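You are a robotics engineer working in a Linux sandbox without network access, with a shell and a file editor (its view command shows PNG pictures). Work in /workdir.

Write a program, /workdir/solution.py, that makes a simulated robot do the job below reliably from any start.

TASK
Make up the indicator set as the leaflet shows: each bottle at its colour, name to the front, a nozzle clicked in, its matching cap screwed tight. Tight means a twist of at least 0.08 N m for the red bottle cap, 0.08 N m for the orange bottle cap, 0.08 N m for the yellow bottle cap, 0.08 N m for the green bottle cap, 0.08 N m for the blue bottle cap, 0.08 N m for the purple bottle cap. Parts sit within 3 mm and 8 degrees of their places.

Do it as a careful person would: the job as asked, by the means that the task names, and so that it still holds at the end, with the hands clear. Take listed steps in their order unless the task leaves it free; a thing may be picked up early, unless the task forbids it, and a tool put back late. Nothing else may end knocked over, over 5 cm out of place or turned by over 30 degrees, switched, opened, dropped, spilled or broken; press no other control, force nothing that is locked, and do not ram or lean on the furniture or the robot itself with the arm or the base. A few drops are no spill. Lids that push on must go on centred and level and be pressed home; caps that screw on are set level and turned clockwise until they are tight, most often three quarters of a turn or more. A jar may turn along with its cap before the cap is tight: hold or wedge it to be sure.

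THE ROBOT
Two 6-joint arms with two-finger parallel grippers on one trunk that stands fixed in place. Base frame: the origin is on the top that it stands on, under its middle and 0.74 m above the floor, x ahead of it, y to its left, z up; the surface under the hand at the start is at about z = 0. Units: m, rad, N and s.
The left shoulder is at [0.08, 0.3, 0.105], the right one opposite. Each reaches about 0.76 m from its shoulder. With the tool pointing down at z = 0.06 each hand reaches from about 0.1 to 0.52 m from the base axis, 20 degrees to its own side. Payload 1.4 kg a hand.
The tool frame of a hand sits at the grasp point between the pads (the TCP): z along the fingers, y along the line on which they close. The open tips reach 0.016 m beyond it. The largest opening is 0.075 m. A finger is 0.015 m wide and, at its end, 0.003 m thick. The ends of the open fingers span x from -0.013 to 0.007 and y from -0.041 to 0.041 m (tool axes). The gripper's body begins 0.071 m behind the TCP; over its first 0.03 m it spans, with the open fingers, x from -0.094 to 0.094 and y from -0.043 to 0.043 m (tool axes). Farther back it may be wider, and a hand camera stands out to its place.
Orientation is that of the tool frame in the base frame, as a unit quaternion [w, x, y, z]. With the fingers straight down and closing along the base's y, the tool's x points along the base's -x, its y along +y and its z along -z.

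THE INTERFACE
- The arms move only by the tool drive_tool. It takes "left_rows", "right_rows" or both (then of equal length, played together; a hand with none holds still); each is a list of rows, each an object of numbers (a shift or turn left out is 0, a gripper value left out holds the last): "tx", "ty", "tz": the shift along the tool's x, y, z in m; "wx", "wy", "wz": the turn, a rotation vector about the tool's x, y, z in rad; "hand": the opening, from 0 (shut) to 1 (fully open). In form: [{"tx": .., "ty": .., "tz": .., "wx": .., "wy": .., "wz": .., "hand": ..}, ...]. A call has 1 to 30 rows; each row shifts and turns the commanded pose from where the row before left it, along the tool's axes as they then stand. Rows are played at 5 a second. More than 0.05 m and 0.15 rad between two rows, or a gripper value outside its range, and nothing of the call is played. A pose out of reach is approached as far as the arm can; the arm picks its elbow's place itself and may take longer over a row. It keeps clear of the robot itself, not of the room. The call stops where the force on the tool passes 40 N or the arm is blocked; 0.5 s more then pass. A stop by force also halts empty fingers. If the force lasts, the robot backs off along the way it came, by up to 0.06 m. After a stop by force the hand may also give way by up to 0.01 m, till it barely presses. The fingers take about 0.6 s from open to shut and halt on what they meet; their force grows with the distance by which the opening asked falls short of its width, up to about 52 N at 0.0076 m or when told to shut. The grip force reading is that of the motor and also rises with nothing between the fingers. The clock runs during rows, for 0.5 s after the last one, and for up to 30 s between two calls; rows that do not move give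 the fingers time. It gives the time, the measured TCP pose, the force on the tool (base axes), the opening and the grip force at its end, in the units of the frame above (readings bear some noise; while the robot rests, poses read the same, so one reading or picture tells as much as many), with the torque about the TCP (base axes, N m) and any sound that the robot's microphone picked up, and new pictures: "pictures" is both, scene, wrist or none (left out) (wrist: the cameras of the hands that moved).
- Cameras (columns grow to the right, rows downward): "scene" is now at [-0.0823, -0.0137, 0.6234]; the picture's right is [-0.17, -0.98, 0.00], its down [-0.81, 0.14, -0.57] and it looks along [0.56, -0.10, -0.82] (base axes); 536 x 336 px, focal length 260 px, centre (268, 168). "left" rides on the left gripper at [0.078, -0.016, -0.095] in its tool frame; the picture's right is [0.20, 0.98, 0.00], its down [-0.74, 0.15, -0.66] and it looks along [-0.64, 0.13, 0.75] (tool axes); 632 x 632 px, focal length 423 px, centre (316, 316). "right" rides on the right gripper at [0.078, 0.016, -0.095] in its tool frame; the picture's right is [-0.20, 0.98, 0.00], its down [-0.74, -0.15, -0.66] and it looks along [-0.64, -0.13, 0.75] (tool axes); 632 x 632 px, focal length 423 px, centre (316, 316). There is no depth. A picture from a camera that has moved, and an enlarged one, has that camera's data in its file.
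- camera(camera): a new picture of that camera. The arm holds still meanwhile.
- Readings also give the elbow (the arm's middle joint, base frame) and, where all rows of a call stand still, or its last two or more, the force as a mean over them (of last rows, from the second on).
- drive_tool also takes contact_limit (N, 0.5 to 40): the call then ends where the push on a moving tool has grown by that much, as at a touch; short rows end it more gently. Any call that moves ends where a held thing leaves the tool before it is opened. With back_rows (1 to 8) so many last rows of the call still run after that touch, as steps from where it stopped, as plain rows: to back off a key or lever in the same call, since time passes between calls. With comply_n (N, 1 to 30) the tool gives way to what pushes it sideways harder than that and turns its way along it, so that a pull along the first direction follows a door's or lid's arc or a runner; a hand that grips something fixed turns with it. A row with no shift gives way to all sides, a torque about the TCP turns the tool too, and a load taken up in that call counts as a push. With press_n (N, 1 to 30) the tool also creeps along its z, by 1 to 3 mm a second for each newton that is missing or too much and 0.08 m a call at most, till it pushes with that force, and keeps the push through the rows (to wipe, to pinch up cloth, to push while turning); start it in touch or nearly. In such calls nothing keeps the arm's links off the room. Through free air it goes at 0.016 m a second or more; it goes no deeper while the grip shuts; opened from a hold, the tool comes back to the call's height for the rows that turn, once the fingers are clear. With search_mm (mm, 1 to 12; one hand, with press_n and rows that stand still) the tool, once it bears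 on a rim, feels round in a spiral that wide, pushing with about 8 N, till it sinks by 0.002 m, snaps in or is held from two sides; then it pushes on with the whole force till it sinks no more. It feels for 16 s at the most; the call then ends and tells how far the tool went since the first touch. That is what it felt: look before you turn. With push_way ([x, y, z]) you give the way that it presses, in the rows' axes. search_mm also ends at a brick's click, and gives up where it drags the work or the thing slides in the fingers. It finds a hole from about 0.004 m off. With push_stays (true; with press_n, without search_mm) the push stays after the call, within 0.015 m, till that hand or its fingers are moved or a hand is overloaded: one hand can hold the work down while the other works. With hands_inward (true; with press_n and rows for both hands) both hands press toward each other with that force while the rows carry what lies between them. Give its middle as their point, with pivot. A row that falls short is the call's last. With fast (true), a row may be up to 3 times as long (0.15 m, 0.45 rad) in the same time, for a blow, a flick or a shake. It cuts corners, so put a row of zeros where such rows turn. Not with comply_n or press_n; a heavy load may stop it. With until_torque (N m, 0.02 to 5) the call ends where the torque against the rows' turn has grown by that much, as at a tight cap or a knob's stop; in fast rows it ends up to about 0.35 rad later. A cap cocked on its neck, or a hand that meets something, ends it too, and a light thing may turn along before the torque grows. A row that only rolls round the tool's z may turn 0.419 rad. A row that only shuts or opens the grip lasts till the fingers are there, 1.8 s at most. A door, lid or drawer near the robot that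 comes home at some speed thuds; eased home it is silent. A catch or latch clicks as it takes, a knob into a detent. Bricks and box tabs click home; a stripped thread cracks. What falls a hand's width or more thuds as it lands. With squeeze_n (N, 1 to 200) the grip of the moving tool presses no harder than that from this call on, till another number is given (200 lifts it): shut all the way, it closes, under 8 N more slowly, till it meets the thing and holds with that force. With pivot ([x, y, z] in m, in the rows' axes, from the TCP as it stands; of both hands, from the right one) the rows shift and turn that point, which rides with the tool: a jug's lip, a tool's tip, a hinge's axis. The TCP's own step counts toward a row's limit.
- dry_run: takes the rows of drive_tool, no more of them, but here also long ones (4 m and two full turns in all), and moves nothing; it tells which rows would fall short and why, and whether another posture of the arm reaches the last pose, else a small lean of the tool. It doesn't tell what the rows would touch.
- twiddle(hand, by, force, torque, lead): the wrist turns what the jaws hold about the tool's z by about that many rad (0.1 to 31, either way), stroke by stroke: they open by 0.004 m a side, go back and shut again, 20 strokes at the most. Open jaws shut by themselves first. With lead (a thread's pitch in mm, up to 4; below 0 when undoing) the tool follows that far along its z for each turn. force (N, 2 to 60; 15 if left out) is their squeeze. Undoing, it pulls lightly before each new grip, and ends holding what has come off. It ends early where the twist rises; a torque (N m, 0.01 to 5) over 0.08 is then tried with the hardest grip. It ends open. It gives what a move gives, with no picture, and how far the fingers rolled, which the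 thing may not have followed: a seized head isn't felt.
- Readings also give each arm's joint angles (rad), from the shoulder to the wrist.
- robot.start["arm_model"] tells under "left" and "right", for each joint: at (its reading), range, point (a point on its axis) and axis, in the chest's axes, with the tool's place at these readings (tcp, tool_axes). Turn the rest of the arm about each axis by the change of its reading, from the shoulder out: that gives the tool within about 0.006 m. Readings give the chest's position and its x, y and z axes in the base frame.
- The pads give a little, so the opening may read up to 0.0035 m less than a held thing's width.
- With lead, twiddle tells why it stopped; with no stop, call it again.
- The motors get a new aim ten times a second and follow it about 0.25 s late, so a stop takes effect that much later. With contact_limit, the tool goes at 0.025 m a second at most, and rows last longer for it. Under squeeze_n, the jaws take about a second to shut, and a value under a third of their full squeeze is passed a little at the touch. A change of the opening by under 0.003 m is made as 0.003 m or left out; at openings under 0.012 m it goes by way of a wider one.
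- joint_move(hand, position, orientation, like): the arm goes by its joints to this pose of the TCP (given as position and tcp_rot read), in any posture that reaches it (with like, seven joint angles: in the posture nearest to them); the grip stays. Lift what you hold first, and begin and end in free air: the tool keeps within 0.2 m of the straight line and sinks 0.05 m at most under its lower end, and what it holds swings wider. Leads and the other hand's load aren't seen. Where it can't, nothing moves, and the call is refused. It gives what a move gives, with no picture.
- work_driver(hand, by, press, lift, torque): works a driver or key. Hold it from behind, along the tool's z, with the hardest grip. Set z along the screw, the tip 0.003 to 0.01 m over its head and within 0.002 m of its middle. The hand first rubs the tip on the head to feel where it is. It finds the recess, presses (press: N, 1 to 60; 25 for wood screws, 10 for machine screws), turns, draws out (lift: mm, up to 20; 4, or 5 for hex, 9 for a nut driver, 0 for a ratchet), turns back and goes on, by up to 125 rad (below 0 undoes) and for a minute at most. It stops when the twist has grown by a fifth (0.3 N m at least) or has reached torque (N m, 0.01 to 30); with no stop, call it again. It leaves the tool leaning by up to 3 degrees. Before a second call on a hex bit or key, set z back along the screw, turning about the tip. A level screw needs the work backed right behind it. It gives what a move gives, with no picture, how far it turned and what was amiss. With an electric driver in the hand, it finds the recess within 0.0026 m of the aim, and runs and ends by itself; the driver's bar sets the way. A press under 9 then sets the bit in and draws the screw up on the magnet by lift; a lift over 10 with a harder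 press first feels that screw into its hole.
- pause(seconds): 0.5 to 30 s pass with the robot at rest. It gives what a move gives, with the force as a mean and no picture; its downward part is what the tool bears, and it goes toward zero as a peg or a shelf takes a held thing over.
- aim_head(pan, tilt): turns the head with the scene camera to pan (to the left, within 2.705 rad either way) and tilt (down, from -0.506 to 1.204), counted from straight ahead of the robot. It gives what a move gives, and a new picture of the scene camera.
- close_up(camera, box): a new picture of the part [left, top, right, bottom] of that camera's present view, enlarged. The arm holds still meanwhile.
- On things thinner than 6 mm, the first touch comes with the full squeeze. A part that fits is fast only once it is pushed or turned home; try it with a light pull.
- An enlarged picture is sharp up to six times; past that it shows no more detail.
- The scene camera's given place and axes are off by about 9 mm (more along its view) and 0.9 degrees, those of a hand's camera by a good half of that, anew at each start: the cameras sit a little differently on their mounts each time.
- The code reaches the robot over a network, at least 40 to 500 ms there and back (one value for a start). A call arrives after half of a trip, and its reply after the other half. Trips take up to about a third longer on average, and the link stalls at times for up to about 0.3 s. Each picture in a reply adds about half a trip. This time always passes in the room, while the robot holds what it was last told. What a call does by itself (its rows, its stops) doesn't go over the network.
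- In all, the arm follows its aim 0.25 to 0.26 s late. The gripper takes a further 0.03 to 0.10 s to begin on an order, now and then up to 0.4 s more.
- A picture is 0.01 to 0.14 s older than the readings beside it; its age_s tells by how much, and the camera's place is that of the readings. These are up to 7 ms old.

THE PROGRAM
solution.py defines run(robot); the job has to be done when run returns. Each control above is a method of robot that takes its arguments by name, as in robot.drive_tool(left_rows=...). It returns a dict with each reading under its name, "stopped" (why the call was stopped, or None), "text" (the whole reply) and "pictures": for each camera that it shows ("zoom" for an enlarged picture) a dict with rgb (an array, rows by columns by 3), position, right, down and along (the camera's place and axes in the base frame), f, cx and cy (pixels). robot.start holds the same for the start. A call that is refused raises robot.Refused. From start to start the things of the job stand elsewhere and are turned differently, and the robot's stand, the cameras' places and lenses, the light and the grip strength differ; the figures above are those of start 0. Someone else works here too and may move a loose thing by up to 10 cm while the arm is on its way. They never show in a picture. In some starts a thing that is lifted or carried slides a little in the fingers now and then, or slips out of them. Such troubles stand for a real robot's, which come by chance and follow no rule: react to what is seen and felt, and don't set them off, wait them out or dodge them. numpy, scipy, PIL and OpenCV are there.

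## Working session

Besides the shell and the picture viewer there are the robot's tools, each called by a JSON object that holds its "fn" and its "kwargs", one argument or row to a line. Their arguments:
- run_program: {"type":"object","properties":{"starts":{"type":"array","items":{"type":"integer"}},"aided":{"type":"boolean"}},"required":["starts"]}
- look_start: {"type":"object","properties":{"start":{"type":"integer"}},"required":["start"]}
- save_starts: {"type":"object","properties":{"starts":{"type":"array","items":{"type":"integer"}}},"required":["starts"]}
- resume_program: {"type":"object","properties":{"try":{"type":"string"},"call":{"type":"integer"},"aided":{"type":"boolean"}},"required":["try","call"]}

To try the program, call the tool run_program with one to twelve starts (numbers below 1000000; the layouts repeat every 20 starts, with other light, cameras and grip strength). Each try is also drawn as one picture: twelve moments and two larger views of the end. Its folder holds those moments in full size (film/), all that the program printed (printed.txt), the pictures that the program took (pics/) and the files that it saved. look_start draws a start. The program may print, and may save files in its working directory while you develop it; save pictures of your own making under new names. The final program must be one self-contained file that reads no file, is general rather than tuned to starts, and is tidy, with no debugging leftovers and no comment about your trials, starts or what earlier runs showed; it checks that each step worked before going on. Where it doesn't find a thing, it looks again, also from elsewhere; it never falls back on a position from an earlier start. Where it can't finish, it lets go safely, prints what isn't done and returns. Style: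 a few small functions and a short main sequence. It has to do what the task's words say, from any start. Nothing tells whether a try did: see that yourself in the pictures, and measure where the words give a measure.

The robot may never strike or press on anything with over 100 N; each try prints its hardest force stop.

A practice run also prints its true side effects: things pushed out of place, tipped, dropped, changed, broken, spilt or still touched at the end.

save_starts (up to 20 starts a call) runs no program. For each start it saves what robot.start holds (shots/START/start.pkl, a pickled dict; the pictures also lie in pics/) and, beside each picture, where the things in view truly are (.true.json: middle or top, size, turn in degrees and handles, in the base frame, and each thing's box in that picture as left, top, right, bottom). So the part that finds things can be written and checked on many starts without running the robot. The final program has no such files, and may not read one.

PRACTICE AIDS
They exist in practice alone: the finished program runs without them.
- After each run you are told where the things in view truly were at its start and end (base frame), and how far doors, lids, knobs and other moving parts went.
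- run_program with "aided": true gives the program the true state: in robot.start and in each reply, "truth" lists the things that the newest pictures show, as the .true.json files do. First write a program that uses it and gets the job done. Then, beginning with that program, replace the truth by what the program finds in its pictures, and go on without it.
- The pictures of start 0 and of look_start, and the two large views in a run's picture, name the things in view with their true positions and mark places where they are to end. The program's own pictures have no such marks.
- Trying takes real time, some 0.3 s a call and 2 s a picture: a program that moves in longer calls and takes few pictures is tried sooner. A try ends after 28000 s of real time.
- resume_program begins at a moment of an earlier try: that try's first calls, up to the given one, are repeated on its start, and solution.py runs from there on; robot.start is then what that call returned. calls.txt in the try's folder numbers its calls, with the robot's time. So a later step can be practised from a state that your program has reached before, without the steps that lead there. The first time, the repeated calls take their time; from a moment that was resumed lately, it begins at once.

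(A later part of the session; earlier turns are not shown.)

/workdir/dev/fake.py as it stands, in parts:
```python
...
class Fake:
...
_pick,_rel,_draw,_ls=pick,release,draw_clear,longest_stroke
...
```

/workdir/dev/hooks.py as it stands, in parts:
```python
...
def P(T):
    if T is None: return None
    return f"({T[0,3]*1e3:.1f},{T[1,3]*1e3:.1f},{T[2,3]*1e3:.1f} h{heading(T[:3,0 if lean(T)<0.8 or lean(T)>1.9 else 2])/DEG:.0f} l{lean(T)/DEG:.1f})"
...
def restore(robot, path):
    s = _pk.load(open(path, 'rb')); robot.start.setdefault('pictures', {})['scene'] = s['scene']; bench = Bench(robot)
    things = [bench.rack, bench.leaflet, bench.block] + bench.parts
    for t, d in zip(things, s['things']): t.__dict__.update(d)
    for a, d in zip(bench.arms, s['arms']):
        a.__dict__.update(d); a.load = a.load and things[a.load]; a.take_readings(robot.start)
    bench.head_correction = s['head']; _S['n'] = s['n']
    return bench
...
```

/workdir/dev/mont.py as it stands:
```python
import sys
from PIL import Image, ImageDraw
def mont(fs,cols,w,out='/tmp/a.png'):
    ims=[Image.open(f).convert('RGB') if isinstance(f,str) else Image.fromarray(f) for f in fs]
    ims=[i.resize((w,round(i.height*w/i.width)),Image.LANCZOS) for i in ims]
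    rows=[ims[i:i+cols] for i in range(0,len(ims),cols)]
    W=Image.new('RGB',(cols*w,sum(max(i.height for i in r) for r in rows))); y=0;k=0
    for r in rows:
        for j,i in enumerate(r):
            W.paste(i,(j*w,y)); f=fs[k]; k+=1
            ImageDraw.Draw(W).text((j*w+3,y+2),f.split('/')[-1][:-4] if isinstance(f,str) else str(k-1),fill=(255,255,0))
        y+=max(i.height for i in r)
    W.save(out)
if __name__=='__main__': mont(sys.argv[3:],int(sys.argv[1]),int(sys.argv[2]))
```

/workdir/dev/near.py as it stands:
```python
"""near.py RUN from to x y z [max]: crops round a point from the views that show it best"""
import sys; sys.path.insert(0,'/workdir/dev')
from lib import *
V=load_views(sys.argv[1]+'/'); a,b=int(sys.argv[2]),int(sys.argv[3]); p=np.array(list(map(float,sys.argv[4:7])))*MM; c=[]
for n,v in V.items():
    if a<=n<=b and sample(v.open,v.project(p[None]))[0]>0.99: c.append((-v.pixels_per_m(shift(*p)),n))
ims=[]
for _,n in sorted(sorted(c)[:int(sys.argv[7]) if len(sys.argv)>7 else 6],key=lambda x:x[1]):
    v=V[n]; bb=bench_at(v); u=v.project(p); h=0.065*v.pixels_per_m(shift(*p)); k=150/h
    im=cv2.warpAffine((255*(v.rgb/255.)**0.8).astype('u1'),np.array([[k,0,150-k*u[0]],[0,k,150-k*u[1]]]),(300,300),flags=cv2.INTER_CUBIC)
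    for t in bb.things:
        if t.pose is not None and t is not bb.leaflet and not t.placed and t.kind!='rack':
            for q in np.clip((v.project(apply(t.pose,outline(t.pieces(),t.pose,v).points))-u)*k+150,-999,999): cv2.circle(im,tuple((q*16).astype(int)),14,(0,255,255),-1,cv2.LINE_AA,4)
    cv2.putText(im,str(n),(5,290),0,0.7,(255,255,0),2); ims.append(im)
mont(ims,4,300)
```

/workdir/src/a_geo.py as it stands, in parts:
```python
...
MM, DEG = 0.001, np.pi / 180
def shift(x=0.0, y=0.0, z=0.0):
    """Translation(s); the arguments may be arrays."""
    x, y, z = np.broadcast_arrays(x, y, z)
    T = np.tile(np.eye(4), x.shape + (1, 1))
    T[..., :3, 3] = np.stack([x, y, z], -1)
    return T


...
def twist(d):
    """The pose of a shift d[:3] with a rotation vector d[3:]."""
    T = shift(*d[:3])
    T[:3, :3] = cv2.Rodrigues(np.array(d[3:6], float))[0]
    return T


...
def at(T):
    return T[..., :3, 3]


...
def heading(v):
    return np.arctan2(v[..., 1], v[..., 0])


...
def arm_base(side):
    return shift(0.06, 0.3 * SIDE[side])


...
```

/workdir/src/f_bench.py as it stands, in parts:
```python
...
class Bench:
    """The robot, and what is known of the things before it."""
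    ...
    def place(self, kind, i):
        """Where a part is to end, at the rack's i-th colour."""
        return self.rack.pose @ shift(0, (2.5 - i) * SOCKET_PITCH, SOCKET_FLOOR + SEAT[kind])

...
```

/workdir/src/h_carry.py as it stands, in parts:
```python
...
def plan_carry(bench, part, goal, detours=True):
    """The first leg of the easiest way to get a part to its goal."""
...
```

```bash
cd /workdir && cat dev/lg.sh dev/ev.sh; grep -n "yellow cap\|FAIL" runs/029_start60/log.txt | cut -c1-230 | tail -50
```

```text
#!/bin/sh
# lg.sh run from to [keep]
f=$(ls -d /workdir/runs/$1* | head -1)/log.txt
awk -v a=$2 -v b=$3 '{n=substr($0,2,4)+0} /^\[/{p=(n>=a&&n<=b)} p' $f | grep -v -E "${4:-calib|travel|settle|observe| lower$| bring$| release$}" | sed -E 's/^\[ *([0-9]+) +([0-9.]+) +[0-9]+\] +/\1 /; s/stopped in row/row/; s/\((left|right) hand\): //; s/the force on the tool changed.*\{/TOUCH {/; s/drive_tool //; s/call //; s/the (left|right) tool went since the first touch/went/; s/, .stops so far.: [0-9]+//; s/stop:  \{\}//; s/contact_limit/cl/' | cut -c1-${W:-220}
#!/bin/sh
# ev.sh RUN from to : events
grep -E "DROP|FAIL (rack_b|fit_noz|screw_cap)|NEW|block way|draw_clear$" runs/$1/log.txt | sed -E 's/^\[ *([0-9]+) +[0-9.]+ +[0-9]+\] +/\1 /; s/observe cpu [0-9.]+ //; s/[a-z ]+ [0-9]+\.[0-9];//g; s/ LOST \[\]//; s/FAIL [a-z_]+ /FAIL /' | cut -c1-170 | awk -v a=${2:-60} -v b=${3:-9999} '$1>a && $1<b'
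723:[ 675 1405.2  2228]    FAIL set_in the yellow cap cannot be gripped where it is
724:[ 675 1405.2  2228]   FAIL screw_cap the yellow cap cannot be gripped where it is
727:[ 675 1405.2  2228]   set_in yellow cap
728:[ 675 1405.2  2229]    plan yellow cap (125.8,-317.0,-0.0 h0 l0.0) [0. 0. 0. 0.] left cost inf (119.4,-317.1,6.6 h0 l45.0) spot None cpu 0.3
729:[ 675 1405.2  2229]    draw_clear yellow cap
730:[ 675 1405.2  2230]     FAIL draw_clear the yellow cap cannot be gripped where it is
731:[ 675 1405.2  2230]    FAIL set_in the yellow cap cannot be gripped where it is
732:[ 675 1405.2  2230]   FAIL screw_cap the yellow cap cannot be gripped where it is
735:[ 675 1405.2  2230]   set_in yellow cap
736:[ 675 1405.2  2230]    plan yellow cap (125.8,-317.0,-0.0 h0 l0.0) [0. 0. 0. 0.] left cost inf (119.4,-317.1,6.6 h0 l45.0) spot None cpu 0.4
737:[ 675 1405.2  2230]    draw_clear yellow cap
738:[ 675 1405.2  2232]     FAIL draw_clear the yellow cap cannot be gripped where it is
739:[ 675 1405.2  2232]    FAIL set_in the yellow cap cannot be gripped where it is
740:[ 675 1405.2  2232]   FAIL screw_cap the yellow cap cannot be gripped where it is
743:[ 675 1405.2  2232]   set_in yellow cap
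744:[ 675 1405.2  2232]    plan yellow cap (125.8,-317.0,-0.0 h0 l0.0) [0. 0. 0. 0.] left cost inf (119.4,-317.1,6.6 h0 l45.0) spot None cpu 0.4
745:[ 675 1405.2  2232]    draw_clear yellow cap
746:[ 675 1405.2  2234]     FAIL draw_clear the yellow cap cannot be gripped where it is
747:[ 675 1405.2  2234]    FAIL set_in the yellow cap cannot be gripped where it is
748:[ 675 1405.2  2234]   FAIL screw_cap the yellow cap cannot be gripped where it is
751:[ 675 1405.2  2234]   set_in yellow cap
752:[ 675 1405.2  2234]    plan yellow cap (125.8,-317.0,-0.0 h0 l0.0) [0. 0. 0. 0.] left cost inf (119.4,-317.1,6.6 h0 l45.0) spot None cpu 0.4
753:[ 675 1405.2  2234]    draw_clear yellow cap
754:[ 675 1405.2  2236]     FAIL draw_clear the yellow cap cannot be gripped where it is
755:[ 675 1405.2  2236]    FAIL set_in the yellow cap cannot be gripped where it is
756:[ 675 1405.2  2236]   FAIL screw_cap the yellow cap cannot be gripped where it is
759:[ 675 1405.2  2236]   set_in yellow cap
760:[ 675 1405.2  2236]    plan yellow cap (125.8,-317.0,-0.0 h0 l0.0) [0. 0. 0. 0.] left cost inf (119.4,-317.1,6.6 h0 l45.0) spot None cpu 0.4
761:[ 675 1405.2  2236]    draw_clear yellow cap
762:[ 675 1405.2  2237]     FAIL draw_clear the yellow cap cannot be gripped where it is
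763:[ 675 1405.2  2237]    FAIL set_in the yellow cap cannot be gripped where it is
764:[ 675 1405.2  2237]   FAIL screw_cap the yellow cap cannot be gripped where it is
767:[ 675 1405.2  2237]   set_in yellow cap
768:[ 675 1405.2  2238]    plan yellow cap (125.8,-317.0,-0.0 h0 l0.0) [0. 0. 0. 0.] left cost inf (119.4,-317.1,6.6 h0 l45.0) spot None cpu 0.4
769:[ 675 1405.2  2238]    draw_clear yellow cap
770:[ 675 1405.2  2239]     FAIL draw_clear the yellow cap cannot be gripped where it is
771:[ 675 1405.2  2239]    FAIL set_in the yellow cap cannot be gripped where it is
772:[ 675 1405.2  2239]   FAIL screw_cap the yellow cap cannot be gripped where it is
775:[ 675 1405.2  2239]   set_in yellow cap
776:[ 675 1405.2  2240]    plan yellow cap (125.8,-317.0,-0.0 h0 l0.0) [0. 0. 0. 0.] left cost inf (119.4,-317.1,6.6 h0 l45.0) spot None cpu 0.4
777:[ 675 1405.2  2240]    draw_clear yellow cap
778:[ 675 1405.2  2241]     FAIL draw_clear the yellow cap cannot be gripped where it is
779:[ 675 1405.2  2241]    FAIL set_in the yellow cap cannot be gripped where it is
780:[ 675 1405.2  2241]   FAIL screw_cap the yellow cap cannot be gripped where it is
783:[ 675 1405.2  2241]   set_in yellow cap
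784:[ 675 1405.2  2242]    plan yellow cap (125.8,-317.0,-0.0 h0 l0.0) [0. 0. 0. 0.] left cost inf (119.4,-317.1,6.6 h0 l45.0) spot None cpu 0.4
785:[ 675 1405.2  2242]    draw_clear yellow cap
786:[ 675 1405.2  2243]     FAIL draw_clear the yellow cap cannot be gripped where it is
787:[ 675 1405.2  2243]    FAIL set_in the yellow cap cannot be gripped where it is
788:[ 675 1405.2  2243]   FAIL screw_cap the yellow cap cannot be gripped where it is
```

View /workdir/runs/029_start60/film.png

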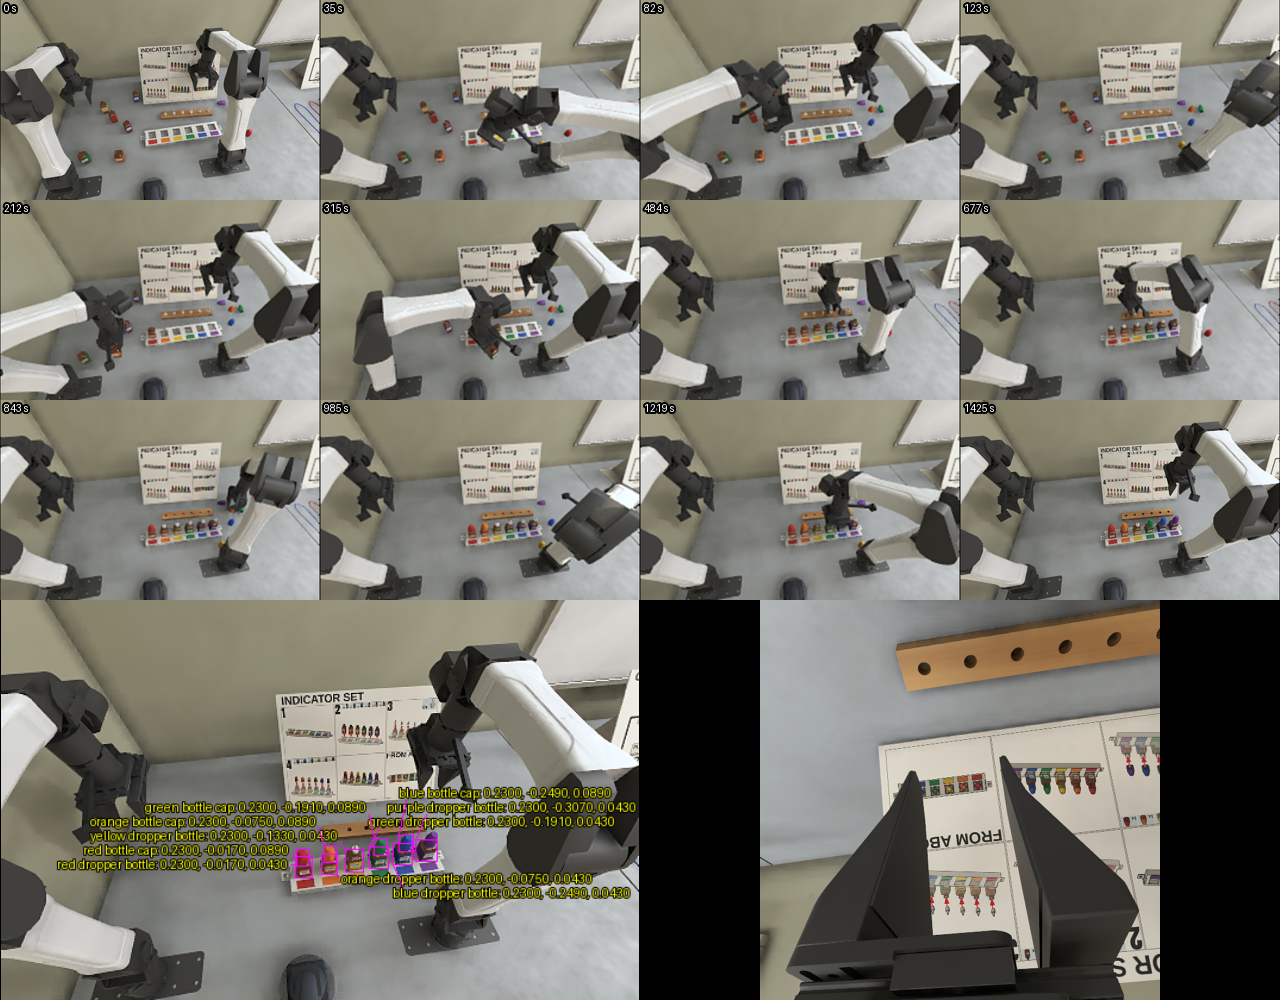

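```bash
cd /workdir && grep -n "yellow cap" runs/029_start60/log.txt | grep observe | sed -E 's/observe cpu [0-9.]+ .*(yellow cap [^;]*).*/\1/' | cut -c1-150 | head -40; python3 dev/near.py 029_start60 0 700 140 -320 20 12
```

```text
74:[  77  155.3   241]     yellow cap NEW (126.3,-321.0,-0.0 h-1 l0.0) LOST []
531:[ 479  983.2  1567]     yellow cap 0.0
541:[ 488  998.5  1593]     yellow cap 0.0
665:[ 623 1287.3  2060]     yellow cap 4.0 LOST []
```

View /tmp/a.png

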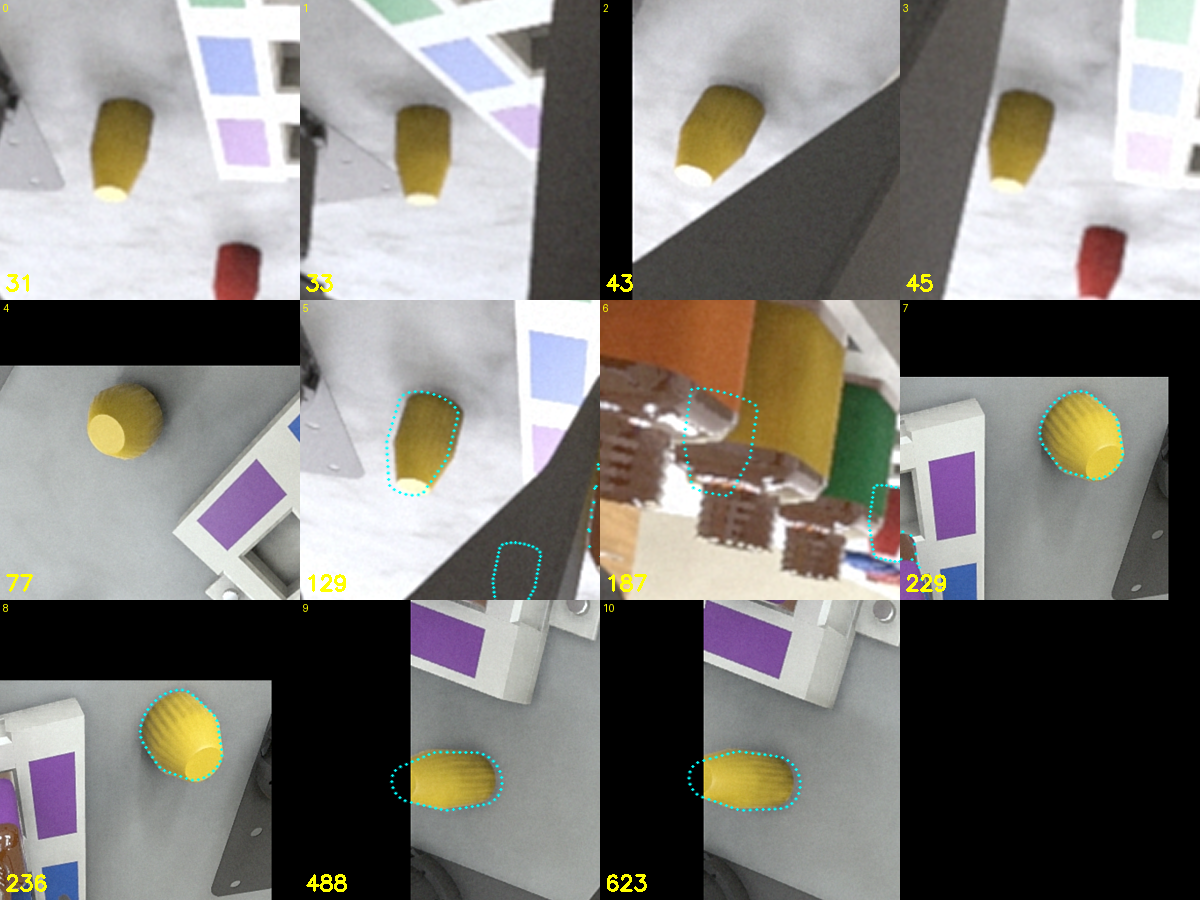

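```bash
cd /workdir && cat > /tmp/f3.py <<'E'
import sys; sys.path.insert(0,'/workdir/dev')
from lib import *
for d in sorted(glob.glob('/workdir/runs/02[569]_*')):
    fs=glob.glob(d+'/snap_*.pkl')
    if not fs: continue
    s=max((pickle.load(open(f,'rb')) for f in fs),key=lambda s:s['n'])
    R=s['things'][0]['pose']
    print(os.path.basename(d),'rack',(at(R)*1e3).round(1),round(heading(R[:3,0])/DEG,2),end=' ')
    for a in s['arms']:
        B=twist(a['errors'][6:12])@arm_base(a['side']); print(a['side'],((at(B)-at(arm_base(a['side'])))*1e3).round(1),end=' ')
    print()
E
python3 /tmp/f3.py
```

```text
025_start22 rack [291.3 -62.6   0. ] -0.49 left [21.8 -3.5  0.7] right [6.1 1.8 1.7] 
025_start30 rack [ 245.6 -114.     0. ] 0.1 left [23.2  0.9  1.2] right [15.8 -4.7  1. ] 
025_start36 rack [ 191.7 -116.8    0. ] 0.22 left [15.1 -3.4 -1.4] right [11.3 -5.8  1.9] 
025_start39 rack [234.6 -63.5   0. ] 0.61 left [ 3.6 -3.7  0.8] right [12.8 -5.2  3.5] 
026_start42 rack [271.9 -64.8   0. ] 0.34 left [-1.9 -9.5 -0.7] right [-10.4  -3.7   2. ] 
026_start44 rack [303.3 -79.7   0. ] 0.75 left [ 23.6 -25.6   0.9] right [ 35.8 -23.5   0.2] 
026_start50 rack [ 230.2 -113.2    0. ] 0.93 left [ 0.5 -0.5  2.1] right [ 3.4 -6.4  2. ] 
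026_start59 rack [229.3 -62.5   0. ] -0.7 left [ 5.6 -0.6  1.3] right [ 0.7 -0.2  0.9] 
029_start60 rack [ 217.  -162.8    0. ] -0.15 left [ 5.8  4.3 -1.6] right [-10.4  -1.4   1.9] 
029_start63 rack [281.3 -95.7   0. ] 0.38 left [ 0.3 13.5  0.5] right [11.2 14.  -1.1] 
029_start65 rack [279.  -26.6   0. ] 0.42 left [ -3.6 -14.5   0.6] right [  8.4 -17.7   0.9] 
029_start66 rack [279.3 -56.6   0. ] -0.18 left [ 9.3  3.6 -1.9] right [-10.    4.7   1.5] 
029_start68 rack [293.8 -56.5   0. ] 0.87 left [-1.6  3.6  4.1] right [32.5 -1.6  0.4] 
029_start71 rack [228.7 -14.3   0. ] 0.05 left [-5.3 -0.7  2.1] right [-12.2  -1.8   2.5] 
```

```bash
cd /workdir && cat dev/fake.py | head -120; ls runs/029_start60/*.pkl
```

```text
"""Kinematic stand-in with oracle perception, to exercise planning on the saved layouts."""
import sys,os,glob,pickle,json,time
os.environ['LOGTO']='/tmp/fake.txt'; os.chdir('/tmp')
for _f in sorted(glob.glob('/workdir/src/*.py'))+['/workdir/dev/hooks.py']: exec(compile(open(_f).read(),_f,'exec'))
LAY=pickle.load(open('/workdir/dev/layouts.pkl','rb'))
class Fake:
    class Refused(Exception): pass
    def __init__(s,n):
        s.start=pickle.load(open(f'/workdir/shots/{n}/start.pkl','rb')); s.T={}; s.w={h:0.075 for h in SIDE}; s.t=0; s.width=0.032; s.calls=0; s.pics=0; s.turned=0
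        for h in SIDE:
            T=shift(*s.start[h+'_position']); T[:3,:3]=Rotation.from_quat(np.roll(s.start[h+'_tcp_rot'],-1)).as_matrix(); s.T[h]=T
    def reply(s):
        r=dict(stopped=None,text='',clock=s.t,pictures={})
        for h in SIDE: r.update({h+'_position':at(s.T[h]).tolist(),h+'_tcp_rot':np.roll(Rotation.from_matrix(s.T[h][:3,:3]).as_quat(),1).tolist(),h+'_gripper_width':s.w[h],h+'_ft_force':[0,0,0],h+'_grip_force':0})
        return r
    def drive_tool(s,**k):
        s.calls+=1; s.t+=0.8; stop=None
        for h in SIDE:
            rows=k.get(h+'_rows',[]); assert len(rows)<=30
            for r in rows:
                d=np.array([r.get(a,0) for a in ('tx','ty','tz','wx','wy','wz')]); assert np.linalg.norm(d[:3])<=0.05 and np.linalg.norm(d[3:])<=0.15,d
                if 'until_torque' in k:
                    s.turned+=np.linalg.norm(d[3:])
                    if s.turned>12.6: stop='torque'; break
                if k.get('contact_limit')==4:
                    arm=s.bench.arms[h=='right']; low=fingertips(arm,true_frames(h,inverse(h,s.T[h]@twist(d)),arm.errors)[-1])
                    if low<0: s.T[h]=shift(z=-low)@s.T[h]@twist(d); stop='touch'; break
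                s.T[h]=s.T[h]@twist(d); s.t+=0.2; joint_room(inverse(h,s.T[h]))>-0.001 or OUT.append('LIMIT')
                if 'hand' in r: s.w[h]=r['hand']*0.075 if r['hand']>0 else s.width
        return {**s.reply(),'stopped':stop,**({'heard':'snap'} if k.get('press_n',0)>20 else {})}
def setup(n,rng):
    fk=Fake(n); b=fk.bench=Bench(fk); th=LAY[n]
    blk=[t for t in th if t['name']=='nozzle block']; sv=pickle.load(open(f'/workdir/dev/lay_{n}.pkl','rb')); off=shift(*sv['off'])
    b.rack.pose,b.leaflet.pose=(off@t['pose'] for t in sv['things'][:2])
    b.block.pose=shift(*blk[0]['centre'][:2])@turn(2,(blk[0]['yaw']+90)*DEG) if blk else off@sv['things'][2]['pose']
    nz=[]; th=[{**t,'centre':[0.1639,-0.237,0.02]} if n==10 and t['name']=='yellow bottle cap' else t for t in th]
    for t in th:
        x,y,_=t['centre']; c=t['name'].split()[0]
        if 'dropper bottle' in t['name']: p=b.bottles[COLOURS.index(c)]; p.pose=shift(x,y)@turn(2,(t['yaw']+90)*DEG); p.faces[0]=1
        elif 'cap' in t['name']: b.caps[COLOURS.index(c)].pose=lying('cap',x,y,t['yaw']*DEG) if t['tilt']>45 else shift(x,y)
        elif 'dropper nozzle' in t['name'] and t['tilt']>45: nz.append(lying('nozzle',x,y,t['yaw']*DEG))
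    H=b.seats("nozzle")
    for T in nz: H.pop(0 if T[1,3]>b.block.pose[1,3] else -1)
    for p,T in zip(b.nozzles,sorted(nz+H,key=lambda T:-T[1,3])): p.pose=T
    for p in b.bottles+b.caps:
        while p.pose is None:
            x,y=rng.uniform(0.14,0.45),b.rack.pose[1,3]+rng.uniform(0.3,0.46)*(1 if p.kind=='bottle' else -1)
            if clearance(np.array([[[x,y,0.02,0.001]]]),b.obstacles(None),table=False)[0]>0.035: p.pose=shift(x,y); p.faces[0]=1
    return fk,b
def _look(arm):
    arm.rest(); arm.bench.robot.pics+=1
    if len(arm.sightings)<8: arm.sightings.append(0)
Arm.look=_look; Bench.observe=lambda s,v:s.loose(); measure_hold=lambda arm,v:None; rise_of=lambda *a:0; check_bottles=lambda b:None
Thing.lose=lambda s:None
OUT=[]
_ft=feel_table
def feel_table(*a): OUT[-1]+='t'; return _ft(*a)
_pick,_rel,_draw,_ls=pick,release,draw_clear,longest_stroke
def pick(b,arm,part,tool): OUT.append(f"{str(part)[0]}{arm.side[0].upper()}{180-lean(tool)/DEG:.0f}"); b.robot.width=WIDTH[part.kind]; _pick(b,arm,part,tool)
def release(arm):
    if arm.load: OUT[-1]+=f">{180-lean(arm.tool)/DEG:.0f}"+('' if is_sunk(arm.load.pose) else '+' if standing(arm.load.pose) else '-')
    arm.bench.robot.turned=0; _rel(arm)
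_sb=slide_block
def slide_block(b,p):
    b.robot.width=0.039; r=_sb(b,p)
    if r: OUT.append('BLOCK%s'%(b.block_shift[:2]*1e3).round())
    return r
def draw_clear(b,p): OUT.append('draw'); _draw(b,p)
def longest_stroke(b,c,w):
    b.robot.turned=0; arm,t=_ls(b,c,w); OUT[-1]+=f"/{arm.side[0].upper()}{len(t)}s{180-lean(t[0])/DEG:.0f}"; return arm,t
def ready(b):
    for arm in b.arms:
        arm.swing(np.minimum(arm.q+[0,-0.1,0,0.1,0,0],JOINT_HIGH-0.05)); arm.swing(PARKED)
    for arm in b.arms[::-1]: calibrate(b,arm)
if __name__=='__main__':
  for n in map(int,sys.argv[1:]):
    fk,b=setup(n%20,np.random.default_rng(n)); t0=time.time(); OUT.clear()
    for a in b.arms: a.errors=USUAL_ERRORS+ERROR_SPREAD*np.random.default_rng([n,a.side=='left']).normal(0,0.7,18)*(n>=20)
    L('=== start',n); ready(b); t1=fk.t
    for step,parts,bases in ((rack_bottle,b.bottles,[b.rack]*6),(fit_nozzle,b.nozzles,b.bottles),(screw_cap,b.caps,b.nozzles)):
        OUT.append('|'); work_through(b,step,parts,bases)
    print(n,' '.join(OUT),'t',round(fk.t),'calls',fk.calls,'cpu',round(time.time()-t0),'UNDONE' if not all(p.done for p in b.parts) else '',flush=True)
runs/029_start60/replies.pkl
runs/029_start60/snap_fit_nozzle0.pkl
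runs/029_start60/snap_fit_nozzle1.pkl
runs/029_start60/snap_fit_nozzle2.pkl
runs/029_start60/snap_fit_nozzle3.pkl
runs/029_start60/snap_fit_nozzle4.pkl
runs/029_start60/snap_fit_nozzle5.pkl
runs/029_start60/snap_get_ready.pkl
runs/029_start60/snap_rack_bottle0.pkl
runs/029_start60/snap_rack_bottle1.pkl
runs/029_start60/snap_rack_bottle2.pkl
runs/029_start60/snap_rack_bottle3.pkl
runs/029_start60/snap_rack_bottle4.pkl
runs/029_start60/snap_rack_bottle5.pkl
runs/029_start60/snap_screw_cap0.pkl
runs/029_start60/snap_screw_cap1.pkl
runs/029_start60/snap_screw_cap3.pkl
runs/029_start60/snap_screw_cap4.pkl
runs/029_start60/snap_screw_cap5.pkl
runs/029_start60/views.pkl
```

```bash
cd /workdir && cat > /tmp/f4.py <<'E'
import sys; sys.path.insert(0,'/workdir/dev')
from fake import *
import fake
def load(run,snap):
    fk=Fake(0); b=restore(fk,f'/workdir/runs/{run}/snap_{snap}.pkl'); fk.bench=b
    return fk,b
fk,b=load('029_start60','screw_cap1')
cap=b.caps[2]; print(P(cap.pose))
orig=Bench.obstacles
class Stop(Exception): pass
def aim_(bench,arm,part,tool,opening): raise Stop(P(tool)+' '+arm.side)
fake.aim=aim_
for dx in (0,-3,-6,-9,-13,-18):
    Bench.obstacles=lambda s,arm,besides=None:[(k,shift(dx*MM)@p if k=='arm foot' else p) for k,p in orig(s,arm,besides)]
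    pl=plan_carry(b,cap,b.place('cap',2))
    try: fake._draw(b,cap)
    except (Stop,Failure) as e: d=str(e)
    print(dx,'cost',pl.cost,P(pl.tool),pl.arm.side,'| draw',d)
E
python3 /tmp/f4.py
```

```text
(126.3,-321.0,-0.0 h-1 l0.0)
0 cost inf (119.9,-320.9,6.6 h-1 l45.0) left | draw the yellow cap cannot be gripped where it is
-3 cost inf (119.9,-320.9,6.6 h-1 l45.0) left | draw (128.5,-324.9,27.8 h120 l150.0) right
-6 cost inf (119.9,-320.9,6.6 h-1 l45.0) left | draw (127.8,-323.7,41.5 h120 l160.0) right
-9 cost inf (119.9,-320.9,6.6 h-1 l45.0) left | draw (127.8,-323.7,28.5 h120 l160.0) right
-13 cost 4.4201347224480605 (127.8,-323.7,21.5 h119 l160.0) right | draw (127.8,-323.7,28.5 h120 l160.0) right
-18 cost 4.418535601238001 (127.8,-323.7,21.5 h119 l160.0) right | draw (127.8,-323.7,28.5 h120 l160.0) right
```

```bash
cd /workdir && for r in 63 65 66 68 71; do echo == $r; sh dev/ev.sh 029_start$r 90; done
```

```text
== 63
168 block NEW (411.3,-136.3,0.0 h-0 l0.0)
294 FAIL the nozzle has not clicked in
296 nozzle NEW (282.6,-6.4,78.0 h0 l0.0)
363 FAIL the nozzle is not in its place
383 nozzle NEW (295.4,-349.5,7.5 h121 l90.0)
387 FAIL the nozzle is not where it was
423 nozzle NEW (322.6,-97.6,7.5 h81 l90.0)
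431 FAIL the nozzle has not clicked in
438 nozzle NEW (279.1,-10.3,78.0 h1 l0.0)
479 nozzle NEW (343.1,-119.1,7.5 h80 l90.0)
483 FAIL the nozzle is not where it was
488 nozzle NEW (343.0,-118.9,7.5 h80 l90.0)
== 65
214 block way nozzle (0.0,37.0,0.0 h0 l0.0) (415.9,-30.6,0.0 h1 l0.0)
245 FAIL the nozzle is not where it was
252 nozzle NEW (295.7,-272.4,7.5 h180 l90.0)
271 FAIL the nozzle is not where it was
274 nozzle NEW (189.8,-386.9,-0.0 h-0 l0.0)
328 FAIL the nozzle has slipped out of the fingers
334 nozzle NEW (410.4,31.8,8.0 h1 l0.0)
== 66
151 block NEW (347.3,22.6,0.0 h-0 l0.0)
278 FAIL the nozzle lies otherwise than it seemed
353 nozzle NEW (121.0,-120.4,7.5 h-59 l90.0)
== 68
258 FAIL the nozzle is not in its place
264 nozzle NEW (452.0,138.4,7.5 h-37 l90.0)
693 FAIL the fingers have met something on their way to the purple cap
697 FAIL the fingers have met something on their way to the purple cap
701 FAIL the fingers have met something on their way to the purple cap
== 71
94 nozzle NEW (371.0,158.9,8.0 h174 l0.0)
153 FAIL the blue bottle is not where it was
156 blue bottle NEW (351.7,220.5,0.0 h20 l0.0)
160 FAIL the purple bottle is not where it was
165 purple bottle NEW (152.4,214.9,0.0 h-109 l0.0)
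```

```bash
cd /workdir && W=260 sh dev/lg.sh 029_start63 262 300 'calib|travel| lower$| bring$| release$'
```

```text
262 observe cpu 1.2 block 0.6; nozzle 0.4; nozzle 0.4; nozzle 0.4; nozzle 0.5; nozzle 19.8 LOST []
263 settle 1 [-4.9 0.1 -0.2 | -0.2 0.2 0.3] -> [-1.1 1.8 -0.2 | 0.1 -0.3 0.4]
264 right {'cl': 8} tool (415.0,-161.1,35.7 h-166 l169.9) w30.4 F [0.2, 0.2, 0.6] g 0.0 
267 settle 3 [5.6 -1.5 2.1 | -0.0 -0.1 -0.1] -> [2.2 0.2 0.9 | 0.0 -0.4 -0.3]
268 right {'squeeze_n': 35} tool (408.7,-159.7,34.4 h-167 l170.3) w13.6 F [-0.3, -0.2, 0.4] g 32.0 
272 hold [ 0.5 -0.   0.7  0.  -0.5  0. ] foot [-0.0 -0.1 -0.7 | 0.4 -0.4 -0.0] score 0.86 shown 0.55
272 feel_in 4
273 settle 1 [3.6 0.6 0.0 | 0.6 -0.9 -0.3] -> [-0.3 -0.2 1.4 | 0.3 -0.3 0.0]
274 right {'cl': 5} tool (275.8,-10.7,116.4 h-134 l171.1) w13.6 F [0.1, 0.5, 0.5] g 32.2 
279 settle 5 [-3.0 -0.1 3.3 | -0.6 0.2 0.1] -> [0.5 -0.7 0.6 | 0.1 0.1 -0.1]
280 right {'cl': 5} tool (279.0,-11.8,107.9 h-135 l170.5) w13.6 F [0.3, -1.0, 0.0] g 31.5 stop: row 5 TOUCH {}
281 right {'search_mm': 4, 'press_n': 25} tool (278.8,-10.7,106.6 h-135 l169.5) w13.6 F [0.0, -1.4, 9.1] g 31.0 stop:  {'went': [0.0006, 0.0002, -0.0001]}
282 right {'press_n': 25} tool (282.6,-5.4,97.6 h-135 l165.7) w13.6 F [-1.3, -3.2, 20.8] g 32.2 
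284 press_home nozzle
284 take_hold nozzle
286 settle 0 [1.4 -0.8 -0.4 | -0.4 0.3 -0.3] -> [1.4 -0.8 -0.4 | -0.4 0.3 -0.3]
287 right {'cl': 8} tool (282.8,-10.2,104.3 h-135 l169.8) w29.6 F [0.3, 0.2, 0.3] g 0.0 
289 settle 2 [3.6 0.1 1.7 | 0.1 -0.2 -0.3] -> [-0.1 0.1 -1.0 | -0.0 -0.1 0.2]
290 right {'squeeze_n': 35} tool (279.2,-10.1,102.2 h-134 l170.0) w14.0 F [0.7, -1.1, -0.3] g 30.9 
291 right {'search_mm': 3, 'press_n': 30} tool (278.5,-7.7,99.2 h-134 l167.9) w14.0 F [-2.1, -3.1, 10.1] g 30.9 stop:  {'went': [0.0, 0.0008, -0.001]}
294 rise nozzle 6.6 [-0.0 0.2 6.6 | -1.1 -0.2 -0.0] score 0.70 shown 1.00
294 FAIL fit_nozzle the nozzle has not clicked in
294 recover
294 fit_nozzle 2
296 observe cpu 1.4 nozzle 3.1; nozzle 4.5; nozzle NEW (282.6,-6.4,78.0 h0 l0.0) LOST []
296 set_in nozzle
296 plan nozzle (407.4,-114.5,8.0 h-0 l0.0) [0. 0. 0. 0.] right cost 1.31 (407.4,-114.5,33.8 h120 l180.0) spot None cpu 0.0
296 pick nozzle
299 observe cpu 1.8 red cap 0.0; blue cap 0.0; nozzle 1.3; nozzle 1.6 LOST []
299 settle 0 [-1.3 1.2 0.1 | -0.0 -0.1 0.5] -> [-1.3 1.2 0.1 | -0.0 -0.1 0.5]
300 right {'cl': 8} tool (409.2,-114.0,36.5 h119 l179.7) w32.8 F [0.8, 0.2, -0.2] g 0.1 
```

```bash
cd /workdir && W=240 sh dev/lg.sh 029_start63 345 440 'calib|travel|settle| lower$| bring$| release$|squeeze'
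```

```text
347 hold [ 0.9 -0.2  1.1 -0.1 -0.5 -0. ] foot [-0.6 -0.3 -1.1 | 0.2 -0.4 0.0] score 0.89 shown 0.56
347 feel_in 4
348 right {'cl': 5} tool (281.2,-182.5,113.3 h-164 l179.7) w13.6 F [0.5, -0.6, 0.4] g 33.0 
354 right {'cl': 5} tool (282.7,-183.4,107.1 h-165 l179.4) w13.6 F [-0.2, 0.0, 0.2] g 32.5 stop: row 5 TOUCH {}
355 right {'search_mm': 4, 'press_n': 25} tool (283.3,-182.8,106.1 h-165 l179.5) w13.6 F [-0.2, -0.7, 9.6] g 33.1 stop:  {'went': [0.0001, 0.0, -0.0001]}
356 right {'press_n': 25} tool (286.8,-181.6,97.8 h-165 l177.9) w13.6 F [1.0, -1.1, 23.9] g 32.4 
358 press_home nozzle
358 take_hold nozzle
361 right {'cl': 8} tool (283.3,-183.3,107.5 h-165 l179.7) w29.6 F [1.2, 0.6, 0.6] g 0.0 
363 FAIL take_hold the nozzle is not in its place
363 FAIL press_home the nozzle is not in its place
363 FAIL fit_nozzle the nozzle is not in its place
363 recover
365 fit_nozzle 5
367 observe cpu 2.7 block 0.0; nozzle 0.0 LOST []
369 observe cpu 2.4 block 0.0; purple cap 0.0; nozzle 0.0 LOST []
371 observe cpu 1.9 block 0.0; yellow cap 0.0; blue cap 0.0; nozzle 0.0; nozzle 0.0 LOST []
372 observe cpu 2.8 block 0.0; nozzle 0.0; nozzle 0.0 LOST []
373 observe cpu 2.6 yellow cap 0.0; blue cap 0.0 LOST []
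374 observe cpu 2.9 blue cap 0.0 LOST []
375 observe cpu 1.5 nozzle 0.0 LOST []
376 observe cpu 1.4 nozzle 0.0 LOST []
378 observe cpu 2.7 orange cap 0.0; yellow cap 0.3; blue cap 2.4; block 8.8 LOST []
380 observe cpu 2.5 block 0.5; nozzle 0.0 LOST []
383 observe cpu 1.0 red cap 0.0; yellow cap 0.0; blue cap 0.0; nozzle NEW (295.4,-349.5,7.5 h121 l90.0) LOST []
383 set_in nozzle
383 plan nozzle (295.4,-349.5,7.5 h121 l90.0) [0. 0. 0. 0.] right cost 5.22 (285.1,-332.1,18.1 h121 l145.0) spot (190.0,-420.0,2.0 h30 l15.0) cpu 1.3
383 pick nozzle
387 observe cpu 2.0 red cap 0.9; orange cap 4.5; green cap 6.9; blue cap 4.5; purple cap 3.3 LOST ['nozzle']
387 FAIL pick the nozzle is not where it was
387 FAIL set_in the nozzle is not where it was
387 FAIL fit_nozzle the nozzle is not where it was
387 recover
388 check_bottles
390 rise orange bottle 1.2 [0.2 0.0 1.2 | 0.1 0.3 -0.1] score 0.98 shown 0.87
390 rise blue bottle 0.5 [0.1 0.1 0.5 | -0.1 -0.3 -0.4] score 0.98 shown 1.00
390 rise purple bottle 0.5 [0.2 0.3 0.5 | -0.9 0.3 -0.1] score 0.94 shown 1.00
390 fit_nozzle 1
392 observe cpu 2.3 red cap 2.6; orange cap 4.5; yellow cap 0.2; green cap 6.0; blue cap 3.8; purple cap 0.0 LOST []
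394 observe cpu 1.7 red cap 0.5; orange cap 0.5; yellow cap 0.5; green cap 0.6; blue cap 0.4; purple cap 0.0 LOST []
396 observe cpu 1.8 yellow cap 0.0; blue cap 0.0; purple cap 0.0 LOST []
397 observe cpu 2.5 blue cap 5.3; purple cap 0.0 LOST []
398 observe cpu 1.9 block 0.0; yellow cap 0.0; blue cap 0.0; nozzle 0.0; nozzle 0.0 LOST []
399 observe cpu 1.9 block 0.8; purple cap 0.0; nozzle 0.0; nozzle 0.0 LOST []
400 observe cpu 1.2 nozzle 0.0 LOST []
401 observe cpu 1.6 nozzle 0.0 LOST []
403 observe cpu 1.7 red cap 1.0; orange cap 1.7; green cap 2.1; blue cap 5.0; purple cap 3.6 LOST []
405 observe cpu 2.0 block 0.9; yellow cap 0.5; blue cap 0.3; purple cap 0.0 LOST []
407 observe cpu 1.0 red cap 1.7; orange cap 1.9; yellow cap 1.0; green cap 0.0; blue cap 1.3; purple cap 0.0 LOST []
411 observe cpu 1.9 red cap 0.0; yellow cap 0.0; blue cap 0.0; purple cap 0.0 LOST []
415 observe cpu 2.5 orange cap 2.9; green cap 1.3; purple cap 0.8 LOST []
417 observe cpu 1.8 block 1.5; purple cap 0.3 LOST []
419 observe cpu 1.8 orange cap 1.2; green cap 2.0 LOST []
421 observe cpu 1.7  LOST []
423 observe cpu 1.5 block 1.4; nozzle 0.0; nozzle NEW (322.6,-97.6,7.5 h81 l90.0) LOST []
423 press_home nozzle
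423 take_hold nozzle
426 right {'cl': 8} tool (279.2,-8.5,103.0 h-179 l170.0) w30.0 F [-1.1, -1.1, -0.8] g 0.2 
428 right {'search_mm': 3, 'press_n': 30} tool (277.3,-7.5,98.0 h-178 l169.3) w14.0 F [-2.4, -3.1, 11.2] g 35.4 stop:  {'went': [-0.0004, -0.0001, -0.0025]}
431 rise nozzle 5.3 [-0.1 -0.1 5.3 | -0.5 0.3 0.0] score 0.80 shown 1.00
431 FAIL fit_nozzle the nozzle has not clicked in
431 recover
431 fit_nozzle 4
434 observe cpu 2.0 block 0.0; purple cap 0.0; nozzle 0.0; nozzle 0.0 LOST []
436 observe cpu 2.3 block 0.0; purple cap 0.0; nozzle 0.0 LOST []
438 observe cpu 0.8 block 0.0; yellow cap 0.0; blue cap 0.0; nozzle 0.0; nozzle NEW (279.1,-10.3,78.0 h1 l0.0) LOST []
438 set_in nozzle
438 plan nozzle (408.1,-70.5,8.0 h-0 l0.0) [0. 0. 0. 0.] right cost 1.20 (408.1,-70.5,33.8 h120 l180.0) spot None cpu 0.1
438 pick nozzle
440 observe cpu 1.4 red cap 0.0; blue cap 0.0; nozzle 3.5; nozzle 1.2 LOST []
```

```bash
cd /workdir && cat /tmp/t6.py; python3 /tmp/t6.py 2>&1 | cut -c1-250 | tail -60
```

```text
import pickle,glob,re
import numpy as np
for d in sorted(glob.glob('/workdir/runs/02[3-9]_*'))+sorted(glob.glob('/workdir/runs/03*')):
    out=[]; prev=None
    for l in open(d+'/log.txt'):
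        if ' call ' not in l: continue
        m=re.search(r'tool \(([-\d.]+),([-\d.]+),([-\d.]+) h(-?\d+) l([\d.]+)',l)
        if not m: continue
        cur=list(map(float,m.groups()))
        if "'press_n': 25" in l or "'press_n': 30" in l:
            snap='snap' in l or 'click' in l; st=re.search(r'stop: (.{0,60})',l).group(1)
            kind='sank' if 'sank' in st else 'snapstop' if 'snap' in st else 'none' if st.startswith(' {') else st[30:50]
            out.append(f"{prev[2]:.0f}>{cur[2]:.0f}{'*' if snap else ' '+kind+'!'}s{180-prev[4]:.0f}")
        prev=cur
    print(d[-11:],*out)
023_start24 107>99*s9 107>100*s10 106>99*s10 107>106 none!s0 106>99*s1 104>104 none!s0 100>96 none!s59 101>96 none!s59 101>96 none!s46 99>94 none!s58
023_start27 105>98*s1 105>98*s1 103>97 none!s58 103>97 none!s58 96>98 none!s82 106>100*s8 107>100*s9 105>105 none!s10 106>100*s10
024_start27 104>99 none!s11 99>96 none!s14 96>100 none!s15 100>97 none!s14
025_start22 105>98*s0 105>99*s2 106>99*s10 105>99*s0 105>99*s0
025_start30 109>102*s0 106>105 none!s0 105>99*s1 106>106 none!s2 105>99*s2 105>99*s1 106>99*s9 106>100*s10
025_start36 105>99*s1 107>106 none!s2 106>99*s2 105>99*s0 105>99*s1 107>99*s9 106>99*s10 101>100 none!s20
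025_start39 106>99*s1 106>99*s2 105>99*s1 107>106 none!s1 105>99*s1
026_start42 104>98*s1 105>99*s1 106>99*s10 106>100*s9 105>99*s1 108>101*s10
026_start44 106>99*s10 108>101*s10 108>101*s1 107>99*s9 106>99*s1 105>99*s1
026_start50 108>101*s8 106>99*s1 106>105 none!s2 104>98*s0 104>99*s1 105>99*s1 107>100*s9
026_start59 108>102*s1 105>99*s1 105>99*s1 105>99*s1 105>98*s1 108>101*s9
027_start12 105>99*s0 105>99*s1 107>106 none!s1 107>106 none!s1 105>99*s1 108>101*s2 106>100*s2
/027_start9 106>104 none!s1 106>99*s9 106>99*s10 106>99*s10 107>100*s1 109>102*s1
028_start13 106>100*s9 105>99*s1 105>99*s1 108>102*s8 106>99*s2
/028_start6 105>99*s1 108>101*s9 114>113 none!s10 113>112 none!s11 113>112 none!s10 108>100*s9 99>98 none!s10 99>98 none!s11 99>98 none!s10 107>101*s10 108>105 none!s12 108>104 none!s12 108>105 none!s11
029_start60 106>99*s1 106>100*s1 105>99*s1 105>99*s1 105>100*s0 105>99*s1
029_start63 106>100*s10 108>107 none!s10 107>98 none!s10 102>99 none!s10 105>99*s1 106>99*s0 107>106 none!s1 106>98 none!s0 102>98 none!s10 105>99*s1 102>99*s0 108>102*s1
029_start65 106>100*s9 106>100*s10 105>99*s0 108>101*s1 107>100*s9 106>100*s11
029_start66 105>98*s1 105>98*s2 105>99*s9 106>100*s9 106>100*s10 108>101*s9
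029_start68 107>106 none!s9 106>105 none!s10 106>107 none!s11 107>105 none!s13 106>105 none!s12 105>98 none!s16 107>101*s9 105>99*s1 105>99*s1 105>99*s1 105>99*s1 108>102*s8
029_start71 106>99*s9 106>100*s9 106>100*s10 105>99*s10 106>99*s9 106>100*s10
```

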